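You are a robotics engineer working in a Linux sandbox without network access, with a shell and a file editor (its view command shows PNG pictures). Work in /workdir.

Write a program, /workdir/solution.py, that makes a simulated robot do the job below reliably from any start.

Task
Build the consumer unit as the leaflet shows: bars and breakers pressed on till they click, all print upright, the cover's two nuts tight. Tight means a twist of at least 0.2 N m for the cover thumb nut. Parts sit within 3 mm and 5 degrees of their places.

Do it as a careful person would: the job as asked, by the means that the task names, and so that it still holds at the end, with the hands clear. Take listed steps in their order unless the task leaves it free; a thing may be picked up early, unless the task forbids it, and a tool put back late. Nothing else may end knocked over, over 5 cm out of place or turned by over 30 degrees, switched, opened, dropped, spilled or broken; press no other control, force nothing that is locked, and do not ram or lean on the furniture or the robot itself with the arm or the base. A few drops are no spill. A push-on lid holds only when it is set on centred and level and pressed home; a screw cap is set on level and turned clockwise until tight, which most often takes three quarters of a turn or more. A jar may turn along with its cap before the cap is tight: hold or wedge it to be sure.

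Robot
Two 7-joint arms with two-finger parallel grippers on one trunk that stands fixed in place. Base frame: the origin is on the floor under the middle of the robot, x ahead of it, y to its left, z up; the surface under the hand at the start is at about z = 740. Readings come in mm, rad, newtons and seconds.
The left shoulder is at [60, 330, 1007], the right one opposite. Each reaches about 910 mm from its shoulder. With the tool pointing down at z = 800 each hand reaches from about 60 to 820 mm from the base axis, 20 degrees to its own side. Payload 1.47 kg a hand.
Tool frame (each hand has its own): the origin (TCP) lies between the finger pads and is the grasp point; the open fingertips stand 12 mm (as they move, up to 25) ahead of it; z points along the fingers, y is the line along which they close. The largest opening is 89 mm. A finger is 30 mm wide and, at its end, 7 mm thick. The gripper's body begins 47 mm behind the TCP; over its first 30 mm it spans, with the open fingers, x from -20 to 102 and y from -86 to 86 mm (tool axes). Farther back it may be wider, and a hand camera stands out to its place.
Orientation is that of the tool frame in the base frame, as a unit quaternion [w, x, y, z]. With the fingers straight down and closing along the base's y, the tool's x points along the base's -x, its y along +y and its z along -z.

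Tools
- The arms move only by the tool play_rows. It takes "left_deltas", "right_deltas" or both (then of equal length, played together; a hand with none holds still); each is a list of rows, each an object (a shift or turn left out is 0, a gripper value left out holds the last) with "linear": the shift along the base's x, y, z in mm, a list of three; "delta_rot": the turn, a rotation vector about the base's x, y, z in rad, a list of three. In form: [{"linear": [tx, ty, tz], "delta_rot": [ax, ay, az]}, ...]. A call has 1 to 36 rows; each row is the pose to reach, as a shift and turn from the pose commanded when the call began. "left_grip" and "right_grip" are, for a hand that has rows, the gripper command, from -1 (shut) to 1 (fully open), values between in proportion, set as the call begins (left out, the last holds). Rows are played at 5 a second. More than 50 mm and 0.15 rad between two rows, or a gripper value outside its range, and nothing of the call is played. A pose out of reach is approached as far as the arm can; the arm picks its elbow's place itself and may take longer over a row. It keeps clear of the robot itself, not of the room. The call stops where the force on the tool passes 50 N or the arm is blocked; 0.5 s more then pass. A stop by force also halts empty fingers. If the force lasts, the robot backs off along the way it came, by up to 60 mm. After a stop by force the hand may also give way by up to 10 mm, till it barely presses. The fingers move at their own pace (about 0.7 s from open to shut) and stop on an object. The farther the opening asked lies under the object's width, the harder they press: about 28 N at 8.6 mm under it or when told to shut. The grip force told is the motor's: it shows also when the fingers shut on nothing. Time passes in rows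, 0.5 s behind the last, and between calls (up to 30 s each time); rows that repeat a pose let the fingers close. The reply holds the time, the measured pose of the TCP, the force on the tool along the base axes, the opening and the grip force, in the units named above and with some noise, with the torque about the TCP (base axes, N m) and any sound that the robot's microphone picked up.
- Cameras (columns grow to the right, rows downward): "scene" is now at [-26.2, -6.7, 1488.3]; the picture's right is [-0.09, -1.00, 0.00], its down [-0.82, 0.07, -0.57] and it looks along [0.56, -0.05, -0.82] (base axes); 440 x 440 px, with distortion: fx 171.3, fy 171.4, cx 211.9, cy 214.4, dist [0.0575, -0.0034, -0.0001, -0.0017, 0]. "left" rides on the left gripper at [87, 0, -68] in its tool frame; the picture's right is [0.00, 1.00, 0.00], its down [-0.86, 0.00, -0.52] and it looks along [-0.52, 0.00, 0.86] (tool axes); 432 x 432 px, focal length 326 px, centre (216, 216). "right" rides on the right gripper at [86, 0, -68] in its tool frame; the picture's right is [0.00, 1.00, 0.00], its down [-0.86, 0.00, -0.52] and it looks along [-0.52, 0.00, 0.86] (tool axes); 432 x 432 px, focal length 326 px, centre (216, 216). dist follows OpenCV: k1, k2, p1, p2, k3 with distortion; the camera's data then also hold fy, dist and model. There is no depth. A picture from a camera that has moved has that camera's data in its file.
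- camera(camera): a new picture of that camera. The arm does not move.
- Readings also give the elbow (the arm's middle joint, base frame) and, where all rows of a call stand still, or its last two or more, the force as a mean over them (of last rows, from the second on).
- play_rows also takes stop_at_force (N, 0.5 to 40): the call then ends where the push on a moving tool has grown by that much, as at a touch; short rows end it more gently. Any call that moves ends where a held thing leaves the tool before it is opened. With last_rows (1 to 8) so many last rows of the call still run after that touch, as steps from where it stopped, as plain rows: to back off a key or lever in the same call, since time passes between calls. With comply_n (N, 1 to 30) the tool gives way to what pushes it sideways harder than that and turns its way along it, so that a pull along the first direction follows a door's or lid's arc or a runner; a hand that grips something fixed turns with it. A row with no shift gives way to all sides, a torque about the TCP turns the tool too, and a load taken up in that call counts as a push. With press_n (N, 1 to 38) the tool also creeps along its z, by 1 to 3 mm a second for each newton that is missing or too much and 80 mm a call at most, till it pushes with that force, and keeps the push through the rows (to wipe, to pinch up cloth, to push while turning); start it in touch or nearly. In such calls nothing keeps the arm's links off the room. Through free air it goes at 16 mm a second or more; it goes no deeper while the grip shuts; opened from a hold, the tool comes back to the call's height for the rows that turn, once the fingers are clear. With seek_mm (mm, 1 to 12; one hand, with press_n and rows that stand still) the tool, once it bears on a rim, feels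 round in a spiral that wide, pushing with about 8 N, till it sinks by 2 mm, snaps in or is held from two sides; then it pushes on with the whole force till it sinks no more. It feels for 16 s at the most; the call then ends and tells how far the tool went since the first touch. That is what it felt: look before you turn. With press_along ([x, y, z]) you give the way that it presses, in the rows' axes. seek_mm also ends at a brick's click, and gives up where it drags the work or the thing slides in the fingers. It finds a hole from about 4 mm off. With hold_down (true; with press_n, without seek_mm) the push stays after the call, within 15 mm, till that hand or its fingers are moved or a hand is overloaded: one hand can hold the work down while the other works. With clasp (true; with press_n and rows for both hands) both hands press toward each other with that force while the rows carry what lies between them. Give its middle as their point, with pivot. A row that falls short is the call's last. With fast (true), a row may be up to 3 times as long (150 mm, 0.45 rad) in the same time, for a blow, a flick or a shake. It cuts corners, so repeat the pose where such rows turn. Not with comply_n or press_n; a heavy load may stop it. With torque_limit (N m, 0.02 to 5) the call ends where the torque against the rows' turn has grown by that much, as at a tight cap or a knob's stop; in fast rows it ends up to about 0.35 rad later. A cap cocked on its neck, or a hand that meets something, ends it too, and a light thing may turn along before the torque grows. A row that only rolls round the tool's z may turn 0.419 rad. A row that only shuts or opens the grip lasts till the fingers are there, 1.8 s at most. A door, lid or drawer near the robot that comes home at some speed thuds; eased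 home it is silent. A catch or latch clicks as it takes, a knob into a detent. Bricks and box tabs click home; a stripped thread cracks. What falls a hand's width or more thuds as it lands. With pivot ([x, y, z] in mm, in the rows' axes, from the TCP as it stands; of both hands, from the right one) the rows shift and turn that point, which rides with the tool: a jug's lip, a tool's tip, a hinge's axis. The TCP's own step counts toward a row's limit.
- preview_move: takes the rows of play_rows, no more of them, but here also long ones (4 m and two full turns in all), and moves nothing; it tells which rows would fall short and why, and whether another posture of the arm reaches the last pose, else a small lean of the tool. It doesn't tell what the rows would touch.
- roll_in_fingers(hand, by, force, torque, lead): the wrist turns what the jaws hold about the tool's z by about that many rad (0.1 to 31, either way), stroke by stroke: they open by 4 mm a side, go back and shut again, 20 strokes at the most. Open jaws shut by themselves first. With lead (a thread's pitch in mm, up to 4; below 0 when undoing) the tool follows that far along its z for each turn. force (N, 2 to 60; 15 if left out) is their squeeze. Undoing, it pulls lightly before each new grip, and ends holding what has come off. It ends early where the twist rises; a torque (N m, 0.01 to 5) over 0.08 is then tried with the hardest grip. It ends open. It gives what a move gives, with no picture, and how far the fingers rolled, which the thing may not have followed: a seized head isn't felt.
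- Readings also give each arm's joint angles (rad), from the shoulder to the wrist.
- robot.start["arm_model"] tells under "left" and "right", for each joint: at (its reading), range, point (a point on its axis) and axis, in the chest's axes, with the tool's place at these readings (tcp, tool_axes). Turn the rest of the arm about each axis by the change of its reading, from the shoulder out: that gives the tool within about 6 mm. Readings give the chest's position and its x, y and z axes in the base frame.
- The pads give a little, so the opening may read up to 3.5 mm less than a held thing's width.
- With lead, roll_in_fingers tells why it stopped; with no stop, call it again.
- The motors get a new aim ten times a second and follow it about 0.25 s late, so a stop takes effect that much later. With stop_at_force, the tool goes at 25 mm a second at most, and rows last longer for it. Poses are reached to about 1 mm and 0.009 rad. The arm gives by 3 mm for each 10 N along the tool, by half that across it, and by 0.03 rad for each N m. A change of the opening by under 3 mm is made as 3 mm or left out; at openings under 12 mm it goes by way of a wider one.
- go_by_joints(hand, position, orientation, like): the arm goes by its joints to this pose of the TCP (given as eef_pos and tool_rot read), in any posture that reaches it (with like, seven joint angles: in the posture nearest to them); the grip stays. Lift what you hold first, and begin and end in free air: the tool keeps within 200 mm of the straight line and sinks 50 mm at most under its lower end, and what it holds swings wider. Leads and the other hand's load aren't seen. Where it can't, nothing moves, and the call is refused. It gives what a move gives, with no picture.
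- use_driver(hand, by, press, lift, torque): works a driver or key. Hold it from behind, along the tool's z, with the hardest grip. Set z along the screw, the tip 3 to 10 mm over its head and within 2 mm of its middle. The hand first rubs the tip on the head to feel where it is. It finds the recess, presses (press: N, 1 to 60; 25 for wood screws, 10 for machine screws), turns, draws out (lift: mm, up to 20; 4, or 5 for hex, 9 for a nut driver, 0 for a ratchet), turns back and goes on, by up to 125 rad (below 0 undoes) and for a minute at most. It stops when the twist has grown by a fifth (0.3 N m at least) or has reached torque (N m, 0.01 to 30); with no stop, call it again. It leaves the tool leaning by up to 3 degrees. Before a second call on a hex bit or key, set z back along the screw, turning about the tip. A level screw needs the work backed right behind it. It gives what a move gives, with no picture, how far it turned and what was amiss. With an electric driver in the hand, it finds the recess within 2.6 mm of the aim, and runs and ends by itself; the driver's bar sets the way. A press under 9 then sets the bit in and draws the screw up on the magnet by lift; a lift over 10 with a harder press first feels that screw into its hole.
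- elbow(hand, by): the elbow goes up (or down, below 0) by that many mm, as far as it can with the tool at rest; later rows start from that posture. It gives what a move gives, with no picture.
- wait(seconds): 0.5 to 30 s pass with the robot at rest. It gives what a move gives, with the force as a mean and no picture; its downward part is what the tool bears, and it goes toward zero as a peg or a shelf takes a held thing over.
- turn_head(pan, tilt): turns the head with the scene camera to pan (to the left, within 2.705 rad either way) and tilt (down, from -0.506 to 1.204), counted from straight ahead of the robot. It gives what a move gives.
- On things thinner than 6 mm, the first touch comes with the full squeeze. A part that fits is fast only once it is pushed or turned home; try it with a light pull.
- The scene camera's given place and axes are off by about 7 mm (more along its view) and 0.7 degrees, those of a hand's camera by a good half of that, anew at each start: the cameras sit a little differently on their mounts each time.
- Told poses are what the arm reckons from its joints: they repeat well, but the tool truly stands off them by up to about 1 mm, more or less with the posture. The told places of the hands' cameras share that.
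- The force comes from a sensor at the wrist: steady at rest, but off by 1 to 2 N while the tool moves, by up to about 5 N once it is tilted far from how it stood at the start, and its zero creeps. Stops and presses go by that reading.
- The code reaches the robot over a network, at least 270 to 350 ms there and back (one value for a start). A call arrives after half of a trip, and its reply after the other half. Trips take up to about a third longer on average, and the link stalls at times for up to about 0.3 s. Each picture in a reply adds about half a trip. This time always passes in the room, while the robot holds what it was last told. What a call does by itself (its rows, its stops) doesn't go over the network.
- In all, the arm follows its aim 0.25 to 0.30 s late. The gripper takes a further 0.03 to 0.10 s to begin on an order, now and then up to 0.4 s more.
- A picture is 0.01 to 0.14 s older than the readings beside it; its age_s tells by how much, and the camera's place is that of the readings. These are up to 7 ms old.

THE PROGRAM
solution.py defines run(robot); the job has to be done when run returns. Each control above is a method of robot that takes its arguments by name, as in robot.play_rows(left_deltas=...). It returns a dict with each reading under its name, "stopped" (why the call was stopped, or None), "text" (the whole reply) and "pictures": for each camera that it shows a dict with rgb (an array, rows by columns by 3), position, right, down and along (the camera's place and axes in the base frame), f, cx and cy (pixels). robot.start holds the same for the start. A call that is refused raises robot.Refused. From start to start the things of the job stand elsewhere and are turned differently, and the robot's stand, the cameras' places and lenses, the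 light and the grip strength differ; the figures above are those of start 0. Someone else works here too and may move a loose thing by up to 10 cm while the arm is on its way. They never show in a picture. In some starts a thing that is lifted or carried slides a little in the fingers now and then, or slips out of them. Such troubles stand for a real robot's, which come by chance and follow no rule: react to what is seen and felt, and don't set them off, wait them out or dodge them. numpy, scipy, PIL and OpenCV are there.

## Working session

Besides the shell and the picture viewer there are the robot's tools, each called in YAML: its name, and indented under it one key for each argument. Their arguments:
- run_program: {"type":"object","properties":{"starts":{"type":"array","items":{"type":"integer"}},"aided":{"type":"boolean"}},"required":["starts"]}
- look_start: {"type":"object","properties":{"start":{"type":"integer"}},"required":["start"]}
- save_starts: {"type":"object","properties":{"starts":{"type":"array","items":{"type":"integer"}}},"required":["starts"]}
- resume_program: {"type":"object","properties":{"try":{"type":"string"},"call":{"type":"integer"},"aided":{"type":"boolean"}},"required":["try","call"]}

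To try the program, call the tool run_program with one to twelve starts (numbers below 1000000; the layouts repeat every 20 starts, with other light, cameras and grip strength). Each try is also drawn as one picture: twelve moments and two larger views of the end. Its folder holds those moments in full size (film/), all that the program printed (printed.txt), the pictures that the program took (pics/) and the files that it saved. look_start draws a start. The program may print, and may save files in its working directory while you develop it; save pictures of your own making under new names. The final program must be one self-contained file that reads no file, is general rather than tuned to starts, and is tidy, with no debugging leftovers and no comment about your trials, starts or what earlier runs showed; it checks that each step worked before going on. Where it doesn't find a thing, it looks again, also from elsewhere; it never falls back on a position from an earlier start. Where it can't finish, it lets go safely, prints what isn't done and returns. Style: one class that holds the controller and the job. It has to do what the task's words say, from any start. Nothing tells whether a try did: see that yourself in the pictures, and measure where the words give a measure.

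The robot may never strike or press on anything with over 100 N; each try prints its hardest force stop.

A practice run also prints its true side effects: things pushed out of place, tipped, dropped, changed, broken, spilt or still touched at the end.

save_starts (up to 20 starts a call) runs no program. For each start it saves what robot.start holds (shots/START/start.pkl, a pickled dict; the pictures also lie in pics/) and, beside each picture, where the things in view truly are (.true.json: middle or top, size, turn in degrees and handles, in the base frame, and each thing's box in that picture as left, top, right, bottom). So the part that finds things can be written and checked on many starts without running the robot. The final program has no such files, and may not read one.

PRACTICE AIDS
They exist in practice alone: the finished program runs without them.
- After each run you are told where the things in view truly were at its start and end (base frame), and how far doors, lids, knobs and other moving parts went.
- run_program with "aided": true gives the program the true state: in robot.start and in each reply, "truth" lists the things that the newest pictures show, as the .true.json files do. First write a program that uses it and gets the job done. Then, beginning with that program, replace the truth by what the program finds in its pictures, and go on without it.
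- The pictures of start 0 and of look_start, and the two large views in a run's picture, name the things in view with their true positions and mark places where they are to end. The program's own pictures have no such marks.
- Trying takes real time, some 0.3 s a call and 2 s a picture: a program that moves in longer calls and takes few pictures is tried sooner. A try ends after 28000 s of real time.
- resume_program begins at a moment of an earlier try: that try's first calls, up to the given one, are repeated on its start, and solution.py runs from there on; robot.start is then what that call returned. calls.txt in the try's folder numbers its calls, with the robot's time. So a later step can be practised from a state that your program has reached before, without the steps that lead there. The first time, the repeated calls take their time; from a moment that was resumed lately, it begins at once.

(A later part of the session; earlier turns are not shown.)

```bash
cd /workdir && cat src/p4*
```

```text
    # ------------------------------------------------------------ seeing

    def shoot(self, hand):
        """A picture with the tool's pose and the parts of the robot that may block the view."""
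        self.command("wait", seconds=0.5)
        picture = self.robot.camera(camera=hand)["pictures"][hand]
        rgb, f, other = np.asarray(picture["rgb"], np.uint8), picture["f"], OTHER[hand]
        blockers = [self.tool(hand) @ gripper_boxes(self.width(hand))[:8],
                    self.tool(other) @ gripper_boxes(self.width(other)), self.forward(other, self.joints(other))[1]]
        return SimpleNamespace(
            hand=hand, rgb=rgb.astype("f4"), tool=self.tool(hand), blockers=np.concatenate(blockers),
            lens=np.array([[f, 0, picture["cx"] - 0.5], [0, f, picture["cy"] - 0.5], [0, 0, 1]]),
            level=max(np.percentile(rgb.max(-1), 90), 1.0))

    def camera(self, shot):
        return shot.tool @ self.mount[shot.hand]

    def project(self, shot, points):
        """The pixels of points, and their depths."""
        camera = self.camera(shot)
        rays = (points - camera[:3, 3]) @ camera[:3, :3] @ shot.lens.T
        return rays[..., :2] / np.maximum(rays[..., 2:], 1), rays[..., 2]

    def in_sight(self, shot, points, solids):
        """Which points lie in the picture with neither the solids nor the robot before them."""
        pixels, depth = self.project(shot, points)
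        seen = (depth > 20) & (pixels > 4).all(1) & (pixels < shot.rgb.shape[0] - 5).all(1)
        eye = self.camera(shot)[:3, 3]
        seen[seen] = ~hidden(points[seen], eye, solids)
        seen[seen] = ~hidden(points[seen], eye, shot.blockers, skin=-1.8)
        return seen

    @staticmethod
    def sample(shot, pixels):
        pixels = np.asarray(pixels, np.float32)
        flat = pixels.reshape(len(pixels), -1, 2)
        colours = cv2.remap(shot.rgb, flat, None, cv2.INTER_LINEAR, borderMode=cv2.BORDER_REPLICATE)
        return colours.reshape(pixels.shape[:-1] + (3,))

    def balanced(self, shot, colours):
        """Colours without the camera's cast, on a scale where the picture's bright parts are 1."""
        return colours * (self.gains[shot.hand] / shot.level).astype("f4")

    @staticmethod
    def likeness(colours, material):
        """How well balanced colours match a material, from 0 to 1."""
        low, high = np.float32(COLOURS[material]).T
        hsv = cv2.cvtColor(colours.reshape(1, -1, 3), cv2.COLOR_RGB2HSV)[0]
        off = hsv - (low + high) / 2
        off[:, 0] = ((off[:, 0] + 180) % 360 - 180) * (hsv[:, 1] > 0.14)
        off = np.maximum(abs(off) - (high - low) / 2, 0) / np.float32((0.3 * (high - low)[0], 0.07, 0.07))
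        return np.exp(-0.5 * dot(off, off)).reshape(colours.shape[:-1])

    def find_edges(self, shot, points, ways, reach):
        """For points on model edges, the picture's nearest strong edge within a reach in pixels.

        Gives the edges' normals in the picture, the offsets along them and the contrasts.
        """
        pixels = self.project(shot, points)[0]
        along = unit(self.project(shot, points + 0.1 * ways)[0] - pixels)
        normals = along[:, ::-1] * (1, -1)
        steps = np.arange(-reach - 1, reach + 1.01, 0.5)
        across = pixels[:, None] + normals[:, None] * steps[:, None]
        profile = sum(self.sample(shot, across + k * along[:, None]) for k in (-1.2, 0, 1.2)) / 3
        slope = length(profile[:, 2:] - profile[:, :-2])
        before, at, after = slope[:, :-2], slope[:, 1:-1], slope[:, 2:]
        steps = steps[2:-2]
        merit = np.sqrt(at) * (at >= before) * (at >= after) * np.exp(-0.5 * (steps / reach) ** 2)
        best = np.arange(len(points)), merit.argmax(1)
        bend = np.minimum(before[best] - 2 * at[best] + after[best], -1e-6)
        offsets = steps[best[1]] + 0.25 * np.clip((before[best] - after[best]) / bend, -1, 1)
        contrast = (merit[best] > 0) * at[best] / (profile.mean((1, 2)) + 0.25 * shot.level)
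        return normals, offsets, contrast

    def edge_equations(self, shot, points, ways, reach):
        """Robustly weighted edge offsets, and their change per mm that each point moves."""
        normals, offsets, contrast = self.find_edges(shot, points, ways, reach)
        pixels = self.project(shot, points)[0]
        rates = np.stack([dot(self.project(shot, points + 0.01 * axis)[0] - pixels, normals) / 0.01
                          for axis in (X, Y, Z)], 1)
        weights = np.clip((contrast - 0.03) / 0.09, 0, 1)
        return rates, offsets, weights

    @staticmethod
    def solve(rows, offsets, weights, reach, prior, drift):
        """One robust least-squares step, drawn back by the prior against the drift so far."""
        step = np.zeros(rows.shape[1])
        for scale in (reach, reach / 2.5, reach / 5):
            trust = weights / (1 + ((offsets - rows @ step) / scale) ** 2) ** 2
            normal = (rows.T * trust) @ rows + np.diag(prior)
            step = np.linalg.solve(normal, (rows.T * trust) @ offsets - prior * drift)
        return step

    @staticmethod
    def motion_rows(rates, points, axes, pivot):
        """The offsets' change with a shift along, and a turn about, axes through a pivot."""
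        return np.hstack([rates @ axes, np.cross(points - pivot, rates) @ axes])

    @staticmethod
    def nudged(pose, step, axes, pivot):
        angle = axes @ step[3:]
        return shift(axes @ step[:3]) @ spin(unit(angle), length(angle), pivot) @ pose

    def fit(self, shape, pose, shots, others, slack=ON_TABLE, axes=np.eye(3), reaches=(5, 3, 2)):
        """Moves a shape till its edges lie on those in the pictures.

        `slack` tells how far it may be off along and about the axes; `others` may hide it.
        """
        drift, seen = np.zeros(6), None
        for reach in reaches:
            points, ways = place(pose, shape.edges), rotate(pose[:3, :3], shape.edge_ways)
            if seen is None or reach == reaches[-1]:
                solids = np.concatenate([pose @ shape.boxes, others])
                seen = [self.in_sight(shot, points, solids) for shot in shots]
            found = [(points[s],) + self.edge_equations(shot, points[s], ways[s], reach)
                     for shot, s in zip(shots, seen) if s.any()]
            if not found:
                break
            points, rates, offsets, weights = map(np.concatenate, zip(*found))
            pivot = place(pose, shape.centre)
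            step = self.solve(self.motion_rows(rates, points, axes, pivot), offsets, weights,
                              reach, np.asarray(slack) ** -2.0, drift)
            pose, drift = self.nudged(pose, step, axes, pivot), drift + step
        return pose

    def judge(self, shape, pose, shots, others, paints):
        """How well the pictures bear out a shape at a pose.

        Gives the share of it in view, the share of its edges found and, for each paint,
        how well its colours match.
        """
        solids = np.concatenate([pose @ shape.boxes, others])
        points, ways = place(pose, shape.edges), rotate(pose[:3, :3], shape.edge_ways)
        faces, normals = place(pose, shape.faces), rotate(pose[:3, :3], shape.normals)
        hits, colours, materials, share = [], [], [], 0.0
        for shot in shots:
            eye = self.camera(shot)[:3, 3]
            seen = self.in_sight(shot, points, solids)
            if seen.sum() < 8:
                continue
            share = max(share, seen.sum() / (~hidden(points, eye, pose @ shape.boxes)).sum())
            _, offsets, contrast = self.find_edges(shot, points[seen], ways[seen], 2)
            hits.append(np.clip((contrast - 0.03) / 0.05, 0, 1) * np.exp(-0.5 * (offsets / 0.9) ** 2))
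            seen = dot(unit(eye - faces), normals) > 0.35
            seen[seen] = self.in_sight(shot, faces[seen], solids)
            if seen.any():
                colours.append(self.balanced(shot, self.sample(shot, self.project(shot, faces[seen])[0])))
                materials.append(shape.materials[seen])
        if not colours:
            return 0.0, 0.0, dict.fromkeys(paints, 0.0)
        colours, materials = np.concatenate(colours), np.concatenate(materials)
        match = {}
        for paint in paints:
            fits = [self.likeness(colours[materials == m], paint if m == "paint" else m).mean()
                    for m in np.unique(materials)]
            match[paint] = np.exp(np.log(np.maximum(fits, 0.01)).mean())
            if paint and "paint" not in materials:
                match[paint] *= 0.5
        return share, np.concatenate(hits).mean(), match

    def overhead(self, shots, weights, area, height, cell):
        """The pictures laid onto a level plane: their colours, and their edges by doubled angle."""
        plane = np.array([[cell, 0, area[0, 0]], [0, cell, area[0, 1]], [0, 0, height], [0, 0, 1]])
        size = tuple(int(n) + 1 for n in (area[1] - area[0]) / cell)
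        colours, edges = np.zeros(size[::-1] + (3,), "f4"), np.zeros(size[::-1] + (2,), "f4")
        total = np.full(size[::-1] + (1,), 1e-6, "f4")
        for shot, weight in zip(shots, weights):
            camera = self.camera(shot)
            warp = dict(M=shot.lens @ inverse(camera)[:3] @ plane, dsize=size,
                        flags=cv2.INTER_LINEAR | cv2.WARP_INVERSE_MAP)
            blur = 0.35 * cell * shot.lens[0, 0] / abs(camera[2, 3] - height)
            view = cv2.warpPerspective(self.balanced(shot, cv2.GaussianBlur(shot.rgb, None, blur)), **warp)
            weight = cv2.erode(cv2.warpPerspective(weight, **warp), None)[..., None]
            logs = cv2.log(view + 0.2)
            gx, gy = cv2.Sobel(logs, -1, 1, 0, scale=1 / 8), cv2.Sobel(logs, -1, 0, 1, scale=1 / 8)
            add = np.ones((1, 3), "f4")
            xx, xy, yy = (cv2.transform(product, add) for product in (gx * gx, gx * gy, gy * gy))
            edges += weight * np.dstack([xx - yy, 2 * xy]) / (xx + yy + 0.006)[..., None]
            colours += weight * view
            total += weight
        return colours / total, cv2.GaussianBlur(edges / total, None, 0.7)

    def view_weights(self, shot):
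        """Favours the pixels that look straight down, and leaves out the fingers and the known things."""
        camera, size = self.camera(shot), shot.rgb.shape[0]
        columns, rows = np.meshgrid(*[np.linspace(0, size - 1, 24)] * 2)
        rays = unit(np.dstack([columns, rows, np.ones_like(rows)]) @ inverse(shot.lens).T @ camera[:3, :3].T)
        weights = cv2.resize(np.clip(-rays[..., 2], 0, 1).astype("f4") ** 8, (size, size))
        corners = np.array(list(itertools.product((-1, 1), repeat=3)))
        for solid in np.concatenate([shot.blockers[:8], self.solids()]):
            pixels, depths = self.project(shot, place(solid, corners))
            if depths.min() > 5:
                cv2.fillConvexPoly(weights, cv2.convexHull(pixels.astype(np.int32)), 0)
        return weights

    def lying(self, shape, rest, position=(0, 0), yaw=0.0, ground=0.0):
        """The pose of a shape that rests on the table with its centre over a position."""
        pose = frame(turn(Z, yaw) @ rest)
        pose[:2, 3] = position - place(pose, shape.centre)[:2]
        pose[2, 3] = self.table + ground - lowest(pose @ shape.boxes)
        return pose

    def template(self, shape, rest):
        """The level edges and the faces that a resting shape shows from above, about its centre."""
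        def some(mask, count):
            own = np.flatnonzero(mask)
            return own[np.linspace(0, len(own) - 1, min(len(own), count)).astype(int)]

        pose = self.lying(shape, rest)
        solids, sky = pose @ shape.boxes, np.array([0, 0, 1e5])
        points, ways = place(pose, shape.edges), rotate(rest, shape.edge_ways)
        level = (abs(ways[:, 2]) < 0.1) & (points[:, 2] < self.table + 100)
        if shape.box_edges:
            level &= ~hidden(points + 0.1 * Z, sky, solids, skin=-0.01)
        level = some(level, min(90, int(20 + 0.7 * shape.radius)))
        faces = place(pose, shape.faces)
        top = (rotate(rest, shape.normals)[:, 2] > 0.3) & (faces[:, 2] < self.table + 100)
        top &= ~hidden(faces, sky, solids)
        spots = [[(faces[i], m) for i in some(top & (shape.materials == m), 14)]
                 for m in np.unique(shape.materials[top])]
        return points[level], np.arctan2(ways[level, 1], ways[level, 0]), sum(spots, [])

    def propose(self, shape, rest, paints, views, area, count, ground):
        """The likeliest poses of a resting shape, by sliding its template over overhead views."""
        cell = 3.0 if shape.radius < 100 else 6.0
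        points, angles, spots = self.template(shape, rest)
        reach = int(max(length(points[:, :2]).max(), *(length(p[:2]) for p, _ in spots)) / cell) + 2
        responses = {}

        def response(height, key):
            level = round((height - self.table + ground) / 6) * 6
            if (level, key) not in responses:
                colours, edges = views(self.table + level, cell)
                if isinstance(key, str):
                    match = np.max([self.likeness(colours, m) for m in (paints if key == "paint" else [key])], 0)
                else:
                    match = -edges @ np.float32([np.cos(key * np.pi / 6), np.sin(key * np.pi / 6)])
                responses[level, key] = np.pad((100 * match).astype(np.int16), reach)
            return responses[level, key]

        def mean(entries, rotation):
            total = 0
            for point, key in entries:
                layer = response(point[2], key)
                i, j = np.round(rotation[:2] @ point / cell).astype(int) + reach
                total = total + layer[j:j + len(layer) - 2 * reach, i:i + layer.shape[1] - 2 * reach]
            return np.maximum(total, 0) * np.float32(0.01 / len(entries))

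        best, best_yaw = -1, 0
        for yaw in np.arange(shape.yaws[0], shape.yaws[1] + 1e-6, np.pi / (reach + 8)):
            bins = (np.round((angles + yaw) * 12 / np.pi).astype(int) % 12).tolist()
            score = mean(list(zip(points, bins)), turn(Z, yaw)) * mean(spots, turn(Z, yaw))
            best_yaw = np.where(score > best, np.float32(yaw), best_yaw)
            best = np.maximum(best, score)
        rows, columns = np.nonzero((best == cv2.dilate(best, np.ones((9, 9), np.uint8))) & (best > 0.04))
        order = np.argsort(-best[rows, columns])[:count]
        return [self.lying(shape, rest, area[0] + cell * np.array([i, j]), best_yaw[j, i], ground)
                for j, i in zip(rows[order], columns[order])]
```

```bash
cd /workdir && cat src/p5* src/p6*
```

```text
    # ------------------------------------------------------------ finding things

    @staticmethod
    def view(eye, target, heading):
        """The tool pose at which the camera looks at a target with the picture's top toward a heading."""
        along = unit(target - eye)
        right = unit(np.cross(along, heading))
        return frame(np.stack(np.broadcast_arrays(right, np.cross(along, right), along), -1), eye) @ inverse(CAMERA)

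    def survey(self, offset=(0, 0), lean=0.0):
        """Pictures of the whole table from above."""
        shots = []
        for hand, inner, outer in (("left", 100, 400), ("right", -200, -500)):
            for x, y in ((400, inner), (700, inner), (700, outer), (400, outer)):
                eye = np.array([x + offset[0], y + offset[1], self.table + 420])
                with contextlib.suppress(RuntimeError, self.robot.Refused):
                    self.go_to(hand, self.view(eye, eye + (lean, 0, -1), X))
                    shots.append(self.shoot(hand))
        return shots

    def look_at(self, hand, target, distance, count, leans=(0.25, 0.55)):
        """Pictures of a place from viewpoints that differ as much as the arm allows."""
        compass = turn(Z, np.arange(8) * np.pi / 4)
        eyes = target + distance * (compass[:, None] @ turn(Y, leans) @ Z).reshape(-1, 1, 3)
        tools = self.view(eyes, target, compass @ X).reshape(-1, 4, 4)
        cost, postures = self.reach(hand, tools)
        cost[clearance(tools[:, None] @ self.hand_boxes(hand), self.obstacles(), 30) < 25] = np.inf
        shots = []
        while len(shots) < count and np.isfinite(cost).any():
            best = (cost + 0.05 * ((postures - self.joints(hand)) ** 2).sum(1)).argmin()
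            with contextlib.suppress(RuntimeError, self.robot.Refused):
                self.travel(hand, postures[best], tools[best])
                shots.append(self.shoot(hand))
                cost += 2 * (tools[:, :3, :3] * tools[best, :3, :3]).sum((1, 2)) + 8 * tools[:, :3, 2] @ tools[best, :3, 2]
            cost[best] = np.inf
        return shots

    def calibrate(self, shots):
        """Finds where the cameras sit, and the table's height, from views of the base and the open fingers."""
        def equations(shot, points, ways, reach, of_base):
            camera = self.camera(shot)
            rates, offsets, weights = self.edge_equations(shot, points, ways, reach)
            rows = np.zeros((len(rates), 3, 6))
            rows[:, 0] = of_base * self.motion_rows(rates, points, np.eye(3), pose[:3, 3])
            rows[:, 1 + HANDS.index(shot.hand)] = -self.motion_rows(rates, points, camera[:3, :3], camera[:3, 3])
            return rows.reshape(-1, 18), offsets, weights * (1 if of_base else 20)

        shape, drift, blends = self.shapes["base"], np.zeros(18), []
        for hand in HANDS:
            own = [shot for shot in shots if shot.hand == hand]
            blends.append(SimpleNamespace(hand=hand, tool=np.eye(4), lens=own[0].lens, level=1.0,
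                                          rgb=sum(shot.rgb / np.float32(shot.level) for shot in own) / len(own)))
        prior = np.array((30, 30, 1, 1e-5, 1e-5, 0.5) + 2 * (3, 3, 5, 0.01, 0.01, 0.01)) ** -2.0
        for turn_number, reach in enumerate((10, 10, 8, 6, 4, 9, 5, 3, 2, 2)):
            pose, solids = self.poses["base"], self.solids()
            points, ways = place(pose, shape.edges), rotate(pose[:3, :3], shape.edge_ways)
            found = [equations(shot, points[seen], ways[seen], reach, True)
                     for shot in shots if (seen := self.in_sight(shot, points, solids)).any()]
            if turn_number >= 5:
                found += [equations(blend, *finger_outline(self.width(blend.hand)), reach, False) for blend in blends]
            step = self.solve(*map(np.concatenate, zip(*found)), reach, prior, drift)
            drift += step
            self.poses["base"] = self.nudged(pose, step[:6], np.eye(3), pose[:3, 3])
            for hand, own in zip(HANDS, step[6:].reshape(2, 6)):
                self.mount[hand] = self.mount[hand] @ self.nudged(np.eye(4), own, np.eye(3), np.zeros(3))
        self.table = self.poses["base"][2, 3]

    def balance(self, shots):
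        """Takes each camera's colour cast from the whitest things that it shows."""
        for hand in {shot.hand for shot in shots}:
            colours = np.concatenate([shot.rgb[::4, ::4].reshape(-1, 3) for shot in shots if shot.hand == hand]) + 1
            colours = colours[(colours.max(1) < 250) & (colours.min(1) > 80)]
            pale = colours[colours[:, 2] / colours[:, 0] > np.percentile(colours[:, 2] / colours[:, 0], 85)]
            self.gains[hand] = np.median(pale.mean(1, keepdims=True) / pale, 0)

    def sightings(self, key, names, shots, views, area):
        """The poses in which things of one shape seem to rest, each with a score for every name."""
        shape, paints, others = self.shapes[key], {KINDS[name].paint for name in names}, self.solids()
        guesses = [pose for rest in shape.rests
                   for pose in self.propose(shape, rest, paints, views, area, 5 + len(names), 0.0)]
        if shape.box_edges and shape.twins == 1:
            guesses += [pose @ spin(Z, np.pi) for pose in guesses if pose[2, 2] > 0.9]
        found = []
        for pose in guesses:
            pose = self.fit(shape, pose, shots, others, reaches=(8, 5, 3, 2) if shape.radius > 100 else (4, 3, 2))
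            share, edges, match = self.judge(shape, pose, shots, others, paints)
            scores = {name: min(1, 2 * share) * edges * match[KINDS[name].paint] for name in names}
            found.append(SimpleNamespace(pose=pose, boxes=pose @ shape.boxes, scores=scores))
        return found

    def detect(self, names, shots, area):
        """Finds things in pictures, the large ones first, and notes their poses."""
        area = np.array(area, float)
        for name in names:
            self.poses.pop(name, None)
        for keys in (["base"], ["leaflet"], ["cover"], ["busbar", "terminal", "double", "single", "nut"]):
            weights, found = [self.view_weights(shot) for shot in shots], []
            views = functools.cache(functools.partial(self.overhead, shots, weights, area))
            for key in keys:
                wanted = [name for name in names if KINDS[name].shape == key]
                if wanted:
                    found += self.sightings(key, wanted, shots, views, area)
            taken, distinct = self.solids(), []
            for seen in sorted(found, key=lambda seen: -max(seen.scores.values())):
                if max(seen.scores.values()) > POOR_FIT and clearance(seen.boxes, taken) > -2.5:
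                    taken = np.concatenate([taken, seen.boxes])
                    distinct.append(seen)
            scores = np.array([[seen.scores.get(name, 0) for seen in distinct] for name in names])
            for i, j in zip(*linear_sum_assignment(scores, maximize=True)):
                if scores[i, j] > FAIR_FIT:
                    self.poses[names[i]] = distinct[j].pose
                    self.spots.append(place(distinct[j].pose, self.shape(names[i]).centre)[:2])

    def explore(self):
        """Finds the base and the leaflet, calibrates the cameras and finds the parts."""
        for hand in HANDS:
            self.open_to(hand, FULL_OPENING)
        shots = self.survey()
        self.detect(["base", "leaflet"], shots, WORKSPACE)
        centre = place(self.poses["base"], 20 * Z)
        close = [shot for hand in HANDS[::-1] for shot in self.look_at(hand, centre, 270, 4)]
        self.calibrate(shots + close)
        self.balance(shots + close)
        self.detect([name for name in KINDS if name != "base"], shots, WORKSPACE)

    def search(self):
        """Looks for the lost things where they were, and then all over the table."""
        for name, point in list(self.lost.items()):
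            if point is None:
                continue
            target = np.array([point[0], point[1], self.table])
            free = [hand for hand in HANDS if hand not in self.held]
            hand = min(free, key=lambda h: length(self.arms[h].points[0] - target))
            if name not in self.poses:
                self.open_to(hand, FULL_OPENING)
                shots = self.look_at(hand, target, 340, 3, leans=(0.1, 0.35))
                self.detect([name], shots, (target[:2] - 220, target[:2] + 220))
        for offset, lean in (((0, 0), 0.0), ((-20, 60), 0.3)):
            missing = [name for name in self.lost if name not in self.poses]
            if missing:
                self.detect(missing, self.survey(offset, lean), WORKSPACE)
        self.lost = {name: None for name in self.lost if name not in self.poses}
        if self.lost:
            raise RuntimeError(", ".join(self.lost) + " not found")

    def others(self, name):
        """The boxes of all things but one, at rest or in a hand."""
        return np.concatenate([self.solids(name)] + [self.tool(hand) @ held.pose @ self.shape(held.name).boxes
                                                     for hand, held in self.held.items() if held.name != name])

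    def measure(self, name, guesses, shot, slack):
        """Fits a thing to a close picture from several guesses.

        Gives the best pose, its score and the share of the thing that is in view.
        """
        shape, paint, others, fits = self.shape(name), KINDS[name].paint, self.others(name), []
        for guess in guesses:
            pose = self.fit(shape, guess, [shot], others, slack, reaches=CLOSING_IN)
            share, edges, match = self.judge(shape, pose, [shot], others, [paint])
            fits.append((pose, edges * (1 if name == "base" else np.sqrt(match[paint])), share))
        return max(fits, key=lambda fit: fit[1])

    def on_table(self, name):
        pose, shape = self.poses[name], self.shape(name)
        level = any(pose[2, :3] @ rest[2] > 0.9999 for rest in shape.rests)
        return level and lowest(pose @ shape.boxes) < self.table + 1.5

    def slack(self, name):
        return NEAR_TABLE if self.on_table(name) else IN_SEAT

    def recheck(self, shot, wanted):
        """Refits a thing and its neighbours to a close picture; what is gone counts as lost."""
        centre = self.poses[wanted][:3, 3]
        for name, old in list(self.poses.items()):
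            shape, guess, slack = self.shape(name), old, self.slack(name)
            if name in ("leaflet", self.placed) or length(old[:3, 3] - centre) > shape.radius + 90:
                continue
            if self.on_table(name):
                guess = shift((self.table - lowest(old @ shape.boxes)) * Z) @ old
            pose, score, share = self.measure(name, [guess], shot, slack)
            if name != wanted and share < (0.6 if shape.radius < 100 else 0.3):
                continue
            if score < FAIR_FIT:
                self.lost[name] = self.poses.pop(name)[:3, 3]
            elif share > 0.3 or apart(pose, old)[0] > 3:
                self.poses[name] = pose
        if self.lost:
            raise RuntimeError(", ".join(self.lost) + " no longer in place")

    def traced(self, shape, pose, shot):
        """A shape with only the edges that a picture shows well, moved to just where it shows them."""
        points, ways = place(pose, shape.edges), rotate(pose[:3, :3], shape.edge_ways)
        rates, offsets, weights = self.edge_equations(shot, points, ways, 2)
        keep = (weights > 0.6) & self.in_sight(shot, points, pose @ shape.boxes)
        points = points + rates * (offsets / np.maximum(dot(rates, rates), 1e-6))[:, None]
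        points += 1.5 * unit(self.camera(shot)[:3, 3] - points)
        return SimpleNamespace(**{**vars(shape), "edges": place(inverse(pose), points[keep]),
                                  "edge_ways": shape.edge_ways[keep]})

    def slid_poses(self, hand):
        """Poses that the part in a hand may have slid to, turning between the pads."""
        held = self.held[hand]
        contact = place(held.pose, held.grasp.contacts[0])
        return np.array([self.tool(hand) @ shift((x, 0, z)) @ spin(Y, angle, contact) @ held.pose
                         for angle in (0, 0.12, -0.12, 0.25, -0.25) for x in (0, 4, -4, 8, -8) for z in (0, 4, -4, 8)])

    def track(self, hand):
        """Looks whether the part has slid in the fingers, and notes how it lies now; gives the picture."""
        shot = self.shoot(hand)
        held = self.held[hand]
        steady, others = shot.tool @ held.pose, self.others(held.name)

        def merit(pose):
            moved = length(place(pose, held.shape.edges) - place(steady, held.shape.edges)).max()
            return self.judge(held.shape, pose, [shot], others, [])[1] - min(0.06 * np.sqrt(moved), 0.2)

        best = steady
        if merit(steady) < 0.85:
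            best = max([steady] + [self.fit(held.shape, guess, [shot], others, IN_HAND, shot.tool[:3, :3], CLOSING_IN)
                                   for guess in self.slid_poses(hand)], key=merit)
        if merit(best) < FAIR_FIT or abs(self.width(hand) - held.grasp.widths[0] + 1) > 3:
            held.doubts += 1
            raise RuntimeError("it cannot be made out in the fingers")
        held.pose = inverse(shot.tool) @ best
        return shot

    # ------------------------------------------------------------ choosing grasps

    def grasps(self, name):
        shape = self.shape(name)
        shape.grasps = shape.grasps or make_grasps(shape)
        return shape.grasps

    def held_grasp(self, hand):
        """The grasp in which a hand really has its part."""
        held = self.held[hand]
        return SimpleNamespace(**{**vars(held.grasp), "tools": inverse(held.pose)[None]})

    def seats(self, name):
        """The poses, in the base's frame, in which a part fits its place."""
        twins = self.shape(name).twins
        return frame(turn(Z, np.arange(twins) * 2 * np.pi / twins), KINDS[name].seat)

    @staticmethod
    def over_seat(name, tools):
        return shift(max(CARRY_HEIGHT - KINDS[name].seat[2], 45) * Z) @ tools

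    @staticmethod
    def stood_off(tools):
        return tools @ shift(-STAND_OFF * Z)

    @staticmethod
    def finger_room(tools, widths, gap, obstacles, cap=5.0):
        """How far the gripper stays from obstacles, both gripping and opened by a gap a side."""
        room = np.zeros(len(tools))
        for width in np.unique(widths):
            boxes = np.concatenate([gripper_boxes(width)[:2], gripper_boxes(min(width + 2 * gap, FULL_OPENING))])
            room[widths == width] = clearance(tools[widths == width, None] @ boxes, obstacles, cap)
        return room

    def hold_costs(self, name, grasps, pose, seating=False):
        """What speaks against each grasp on a thing at a pose: a leaning tool and want of room."""
        tools = pose @ grasps.tools
        lean = 1 + tools[:, 2, 2]
        cost = np.where(lean < 0.55, grasps.costs + (14 if seating else 3) * lean, np.inf)
        if seating:
            off_centre = dot(grasps.contacts, np.cross(grasps.tools[:, :3, 1], Z))
            cost += (off_centre / 8) ** 2
        usable = np.isfinite(cost)
        room = self.finger_room(tools[usable], grasps.widths[usable], 2.5, self.obstacles(name))
        needed = 0.8 if len(tools) > 1 else -0.5
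        cost[usable] += np.where(room > needed, ((5 - room) / 4) ** 2, np.inf)
        return cost

    def with_reach(self, hand, grasps, pose, cost, hover):
        """Keeps the best grasp of each group and adds what it costs a hand to get there."""
        order = np.argsort(cost)[:np.isfinite(cost).sum()]
        leaders = order[np.unique(grasps.groups[order], return_index=True)[1]]
        tools, total = pose @ grasps.tools[leaders], np.full(len(cost), np.inf)
        total[leaders] = cost[leaders] + self.reach(hand, tools, hover(tools))[0]
        return total

    def seat_costs(self, hand, name, grasps, before=0.0):
        """For each of a part's seats and each grasp, what it costs a hand to put the part there."""
        costs = []
        for seat in self.poses["base"] @ self.seats(name):
            cost = before + self.hold_costs(name, grasps, seat, seating=True)
            costs.append(self.with_reach(hand, grasps, seat, cost, functools.partial(self.over_seat, name)))
        return np.array(costs)

    def plan_meeting(self, name, grips):
        """The cost of, and a pose for, a thing in the air that both hands hold at given tool poses."""
        left, right = (place(grips[hand], -200 * Z) for hand in HANDS)
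        middle = (grips["left"][:3, 3] + grips["right"][:3, 3]) / 2
        across = unit(left - right)
        ahead = unit(np.cross(across, left + right - 2 * middle) + 1e-6)
        own = frame(squared(np.stack([ahead, across, np.cross(ahead, across)], 1)), middle)
        attitudes = [turn(Z, yaw) @ turn(X, roll) @ turn(Y, pitch)
                     for yaw, roll, pitch in itertools.product((-0.5, 0, 0.5), (-0.35, 0, 0.35), (0, -0.5))]
        spots = np.array(list(itertools.product((380, 480), (-100, 30, 160), [self.table + 170])))
        poses = (frame(np.array(attitudes)[:, None], spots) @ inverse(own)).reshape(-1, 4, 4)
        beside_base = abs(place(inverse(self.poses["base"]), place(poses, middle))[:, :2]) - (118, 100)
        cost = 0.02 * np.clip(70 - beside_base.max(1), 0, 100)
        obstacles, arms = self.obstacles(name), {}
        for hand in HANDS:
            tools = poses @ grips[hand]
            cost[clearance(tools[:, None] @ gripper_boxes(FULL_OPENING), obstacles, 25) < 25] = np.inf
            extra, postures = self.reach(hand, tools, self.stood_off(tools))
            cost, arms[hand] = cost + 0.5 * extra, self.forward(hand, postures)[1]
        for best in np.argsort(cost)[:10]:
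            if np.isfinite(cost[best]) and clearance(arms["left"][best], arms["right"][best]) > 15:
                return cost[best], poses[best]
        return np.inf, None

    def plan_hand_over(self, giver, name, grasps, costs):
        """The best way to pass a part on for seating: cost, the giver's grasp, the taker's, the part's pose."""
        taker, finals, pairs = OTHER[giver], self.grasps(name), []
        firsts = np.argsort(costs)[:min(np.isfinite(costs).sum(), 60)]
        seating = self.seat_costs(taker, name, finals).min(0) if len(firsts) else np.zeros(0)
        for final in np.argsort(seating)[:min(np.isfinite(seating).sum(), 10)]:
            boxes = gripper_boxes(min(finals.widths[final] + 12, FULL_OPENING))
            boxes = np.concatenate([finals.tools[final] @ shift(-back * Z) @ boxes for back in (0, 35)])
            room = np.minimum(*(self.finger_room(grasps.tools[firsts] @ shift(-back * Z), grasps.widths[firsts],
                                                 5, boxes, 15) for back in (0, 35)))
            total = costs[firsts] + seating[final] + np.where(room > 3, ((15 - room) / 10) ** 2, np.inf)
            pairs += [(total[k], firsts[k], final) for k in np.argsort(total)[:2] if np.isfinite(total[k])]
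        best = np.inf, None, None, None
        for cost, first, final in sorted(pairs)[:8]:
            if cost + HAND_OVER_COST + 0.3 < best[0]:
                extra, pose = self.plan_meeting(name, {giver: grasps.tools[first], taker: finals.tools[final]})
                if cost + HAND_OVER_COST + extra < best[0]:
                    best = cost + HAND_OVER_COST + extra, first, subset(finals, final), pose
        return best

    def plan_pick(self, name):
        """The hand and the grasp with which to take a part off the table.

        It goes to its place in that grasp, or after a hand-over, or else to a handier spot.
        """
        grasps, pose, plans = self.grasps(name), self.poses[name], []
        picking = self.hold_costs(name, grasps, pose)
        for hand in HANDS:
            alone = self.with_reach(hand, grasps, pose, picking, self.stood_off)
            if np.isfinite(alone.min()):
                plans.append((alone.min() + 50, hand, alone.argmin()))
                for cost in self.seat_costs(hand, name, grasps, picking):
                    cost = self.with_reach(hand, grasps, pose, cost, self.stood_off)
                    plans.append((cost.min(), hand, cost.argmin()))
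                if name in BARS + MODULES and min(plans)[0] > alone.min() + HAND_OVER_COST + 1:
                    cost, first = self.plan_hand_over(hand, name, grasps, alone)[:2]
                    plans.append((cost, hand, first or 0))
        if not plans:
            raise RuntimeError("no hand can get a hold of it")
        _, hand, index = min(plans)
        return hand, subset(grasps, index)

    def plan_put_down(self, hand):
        """A pose on bare table for what a hand holds, as handy for both hands as can be."""
        held, spots = self.held[hand], np.array(self.spots)
        shape, grasp = self.shape(held.name), self.held_grasp(hand)
        spots = np.unique(np.round((spots[:, None] + spots).reshape(-1, 2) / 60), axis=0) * 30
        rests = np.array([self.lying(shape, rest, yaw=yaw) for rest in shape.rests for yaw in np.arange(8) * np.pi / 4])
        rests = rests[(rests @ grasp.tools)[:, 2, 2] < -0.45]
        poses = (shift(np.pad(spots, ((0, 0), (0, 1))))[:, None] @ rests).reshape(-1, 4, 4)
        tools, centres = poses @ grasp.tools, place(poses, shape.centre)
        room = clearance(poses[:, None] @ shape.boxes, self.solids(), 40)
        farthest = np.max([length(centres - self.arms[h].points[0]) for h in HANDS], 0)
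        cost = np.where(room > 8, (40 - room) / 10 + abs(farthest - 620) / 50 + 3 * (poses[:, 2, 2] < 0.5)
                        + 3 * tools[:, 2, 2] + np.maximum(380 - centres[:, 0], 0) / 30, np.inf)
        best = np.argsort(cost)[:min(np.isfinite(cost).sum(), 400)]
        best = best[self.finger_room(tools[best], grasp.widths.repeat(len(best)), 4, self.obstacles()) > -0.5]
        cost = cost[best] + self.reach(hand, tools[best], shift(CARRY_HEIGHT * Z) @ tools[best])[0]
        if not np.isfinite(cost).any():
            raise RuntimeError("there is no place to put it down")
        return poses[best[cost.argmin()]]
```

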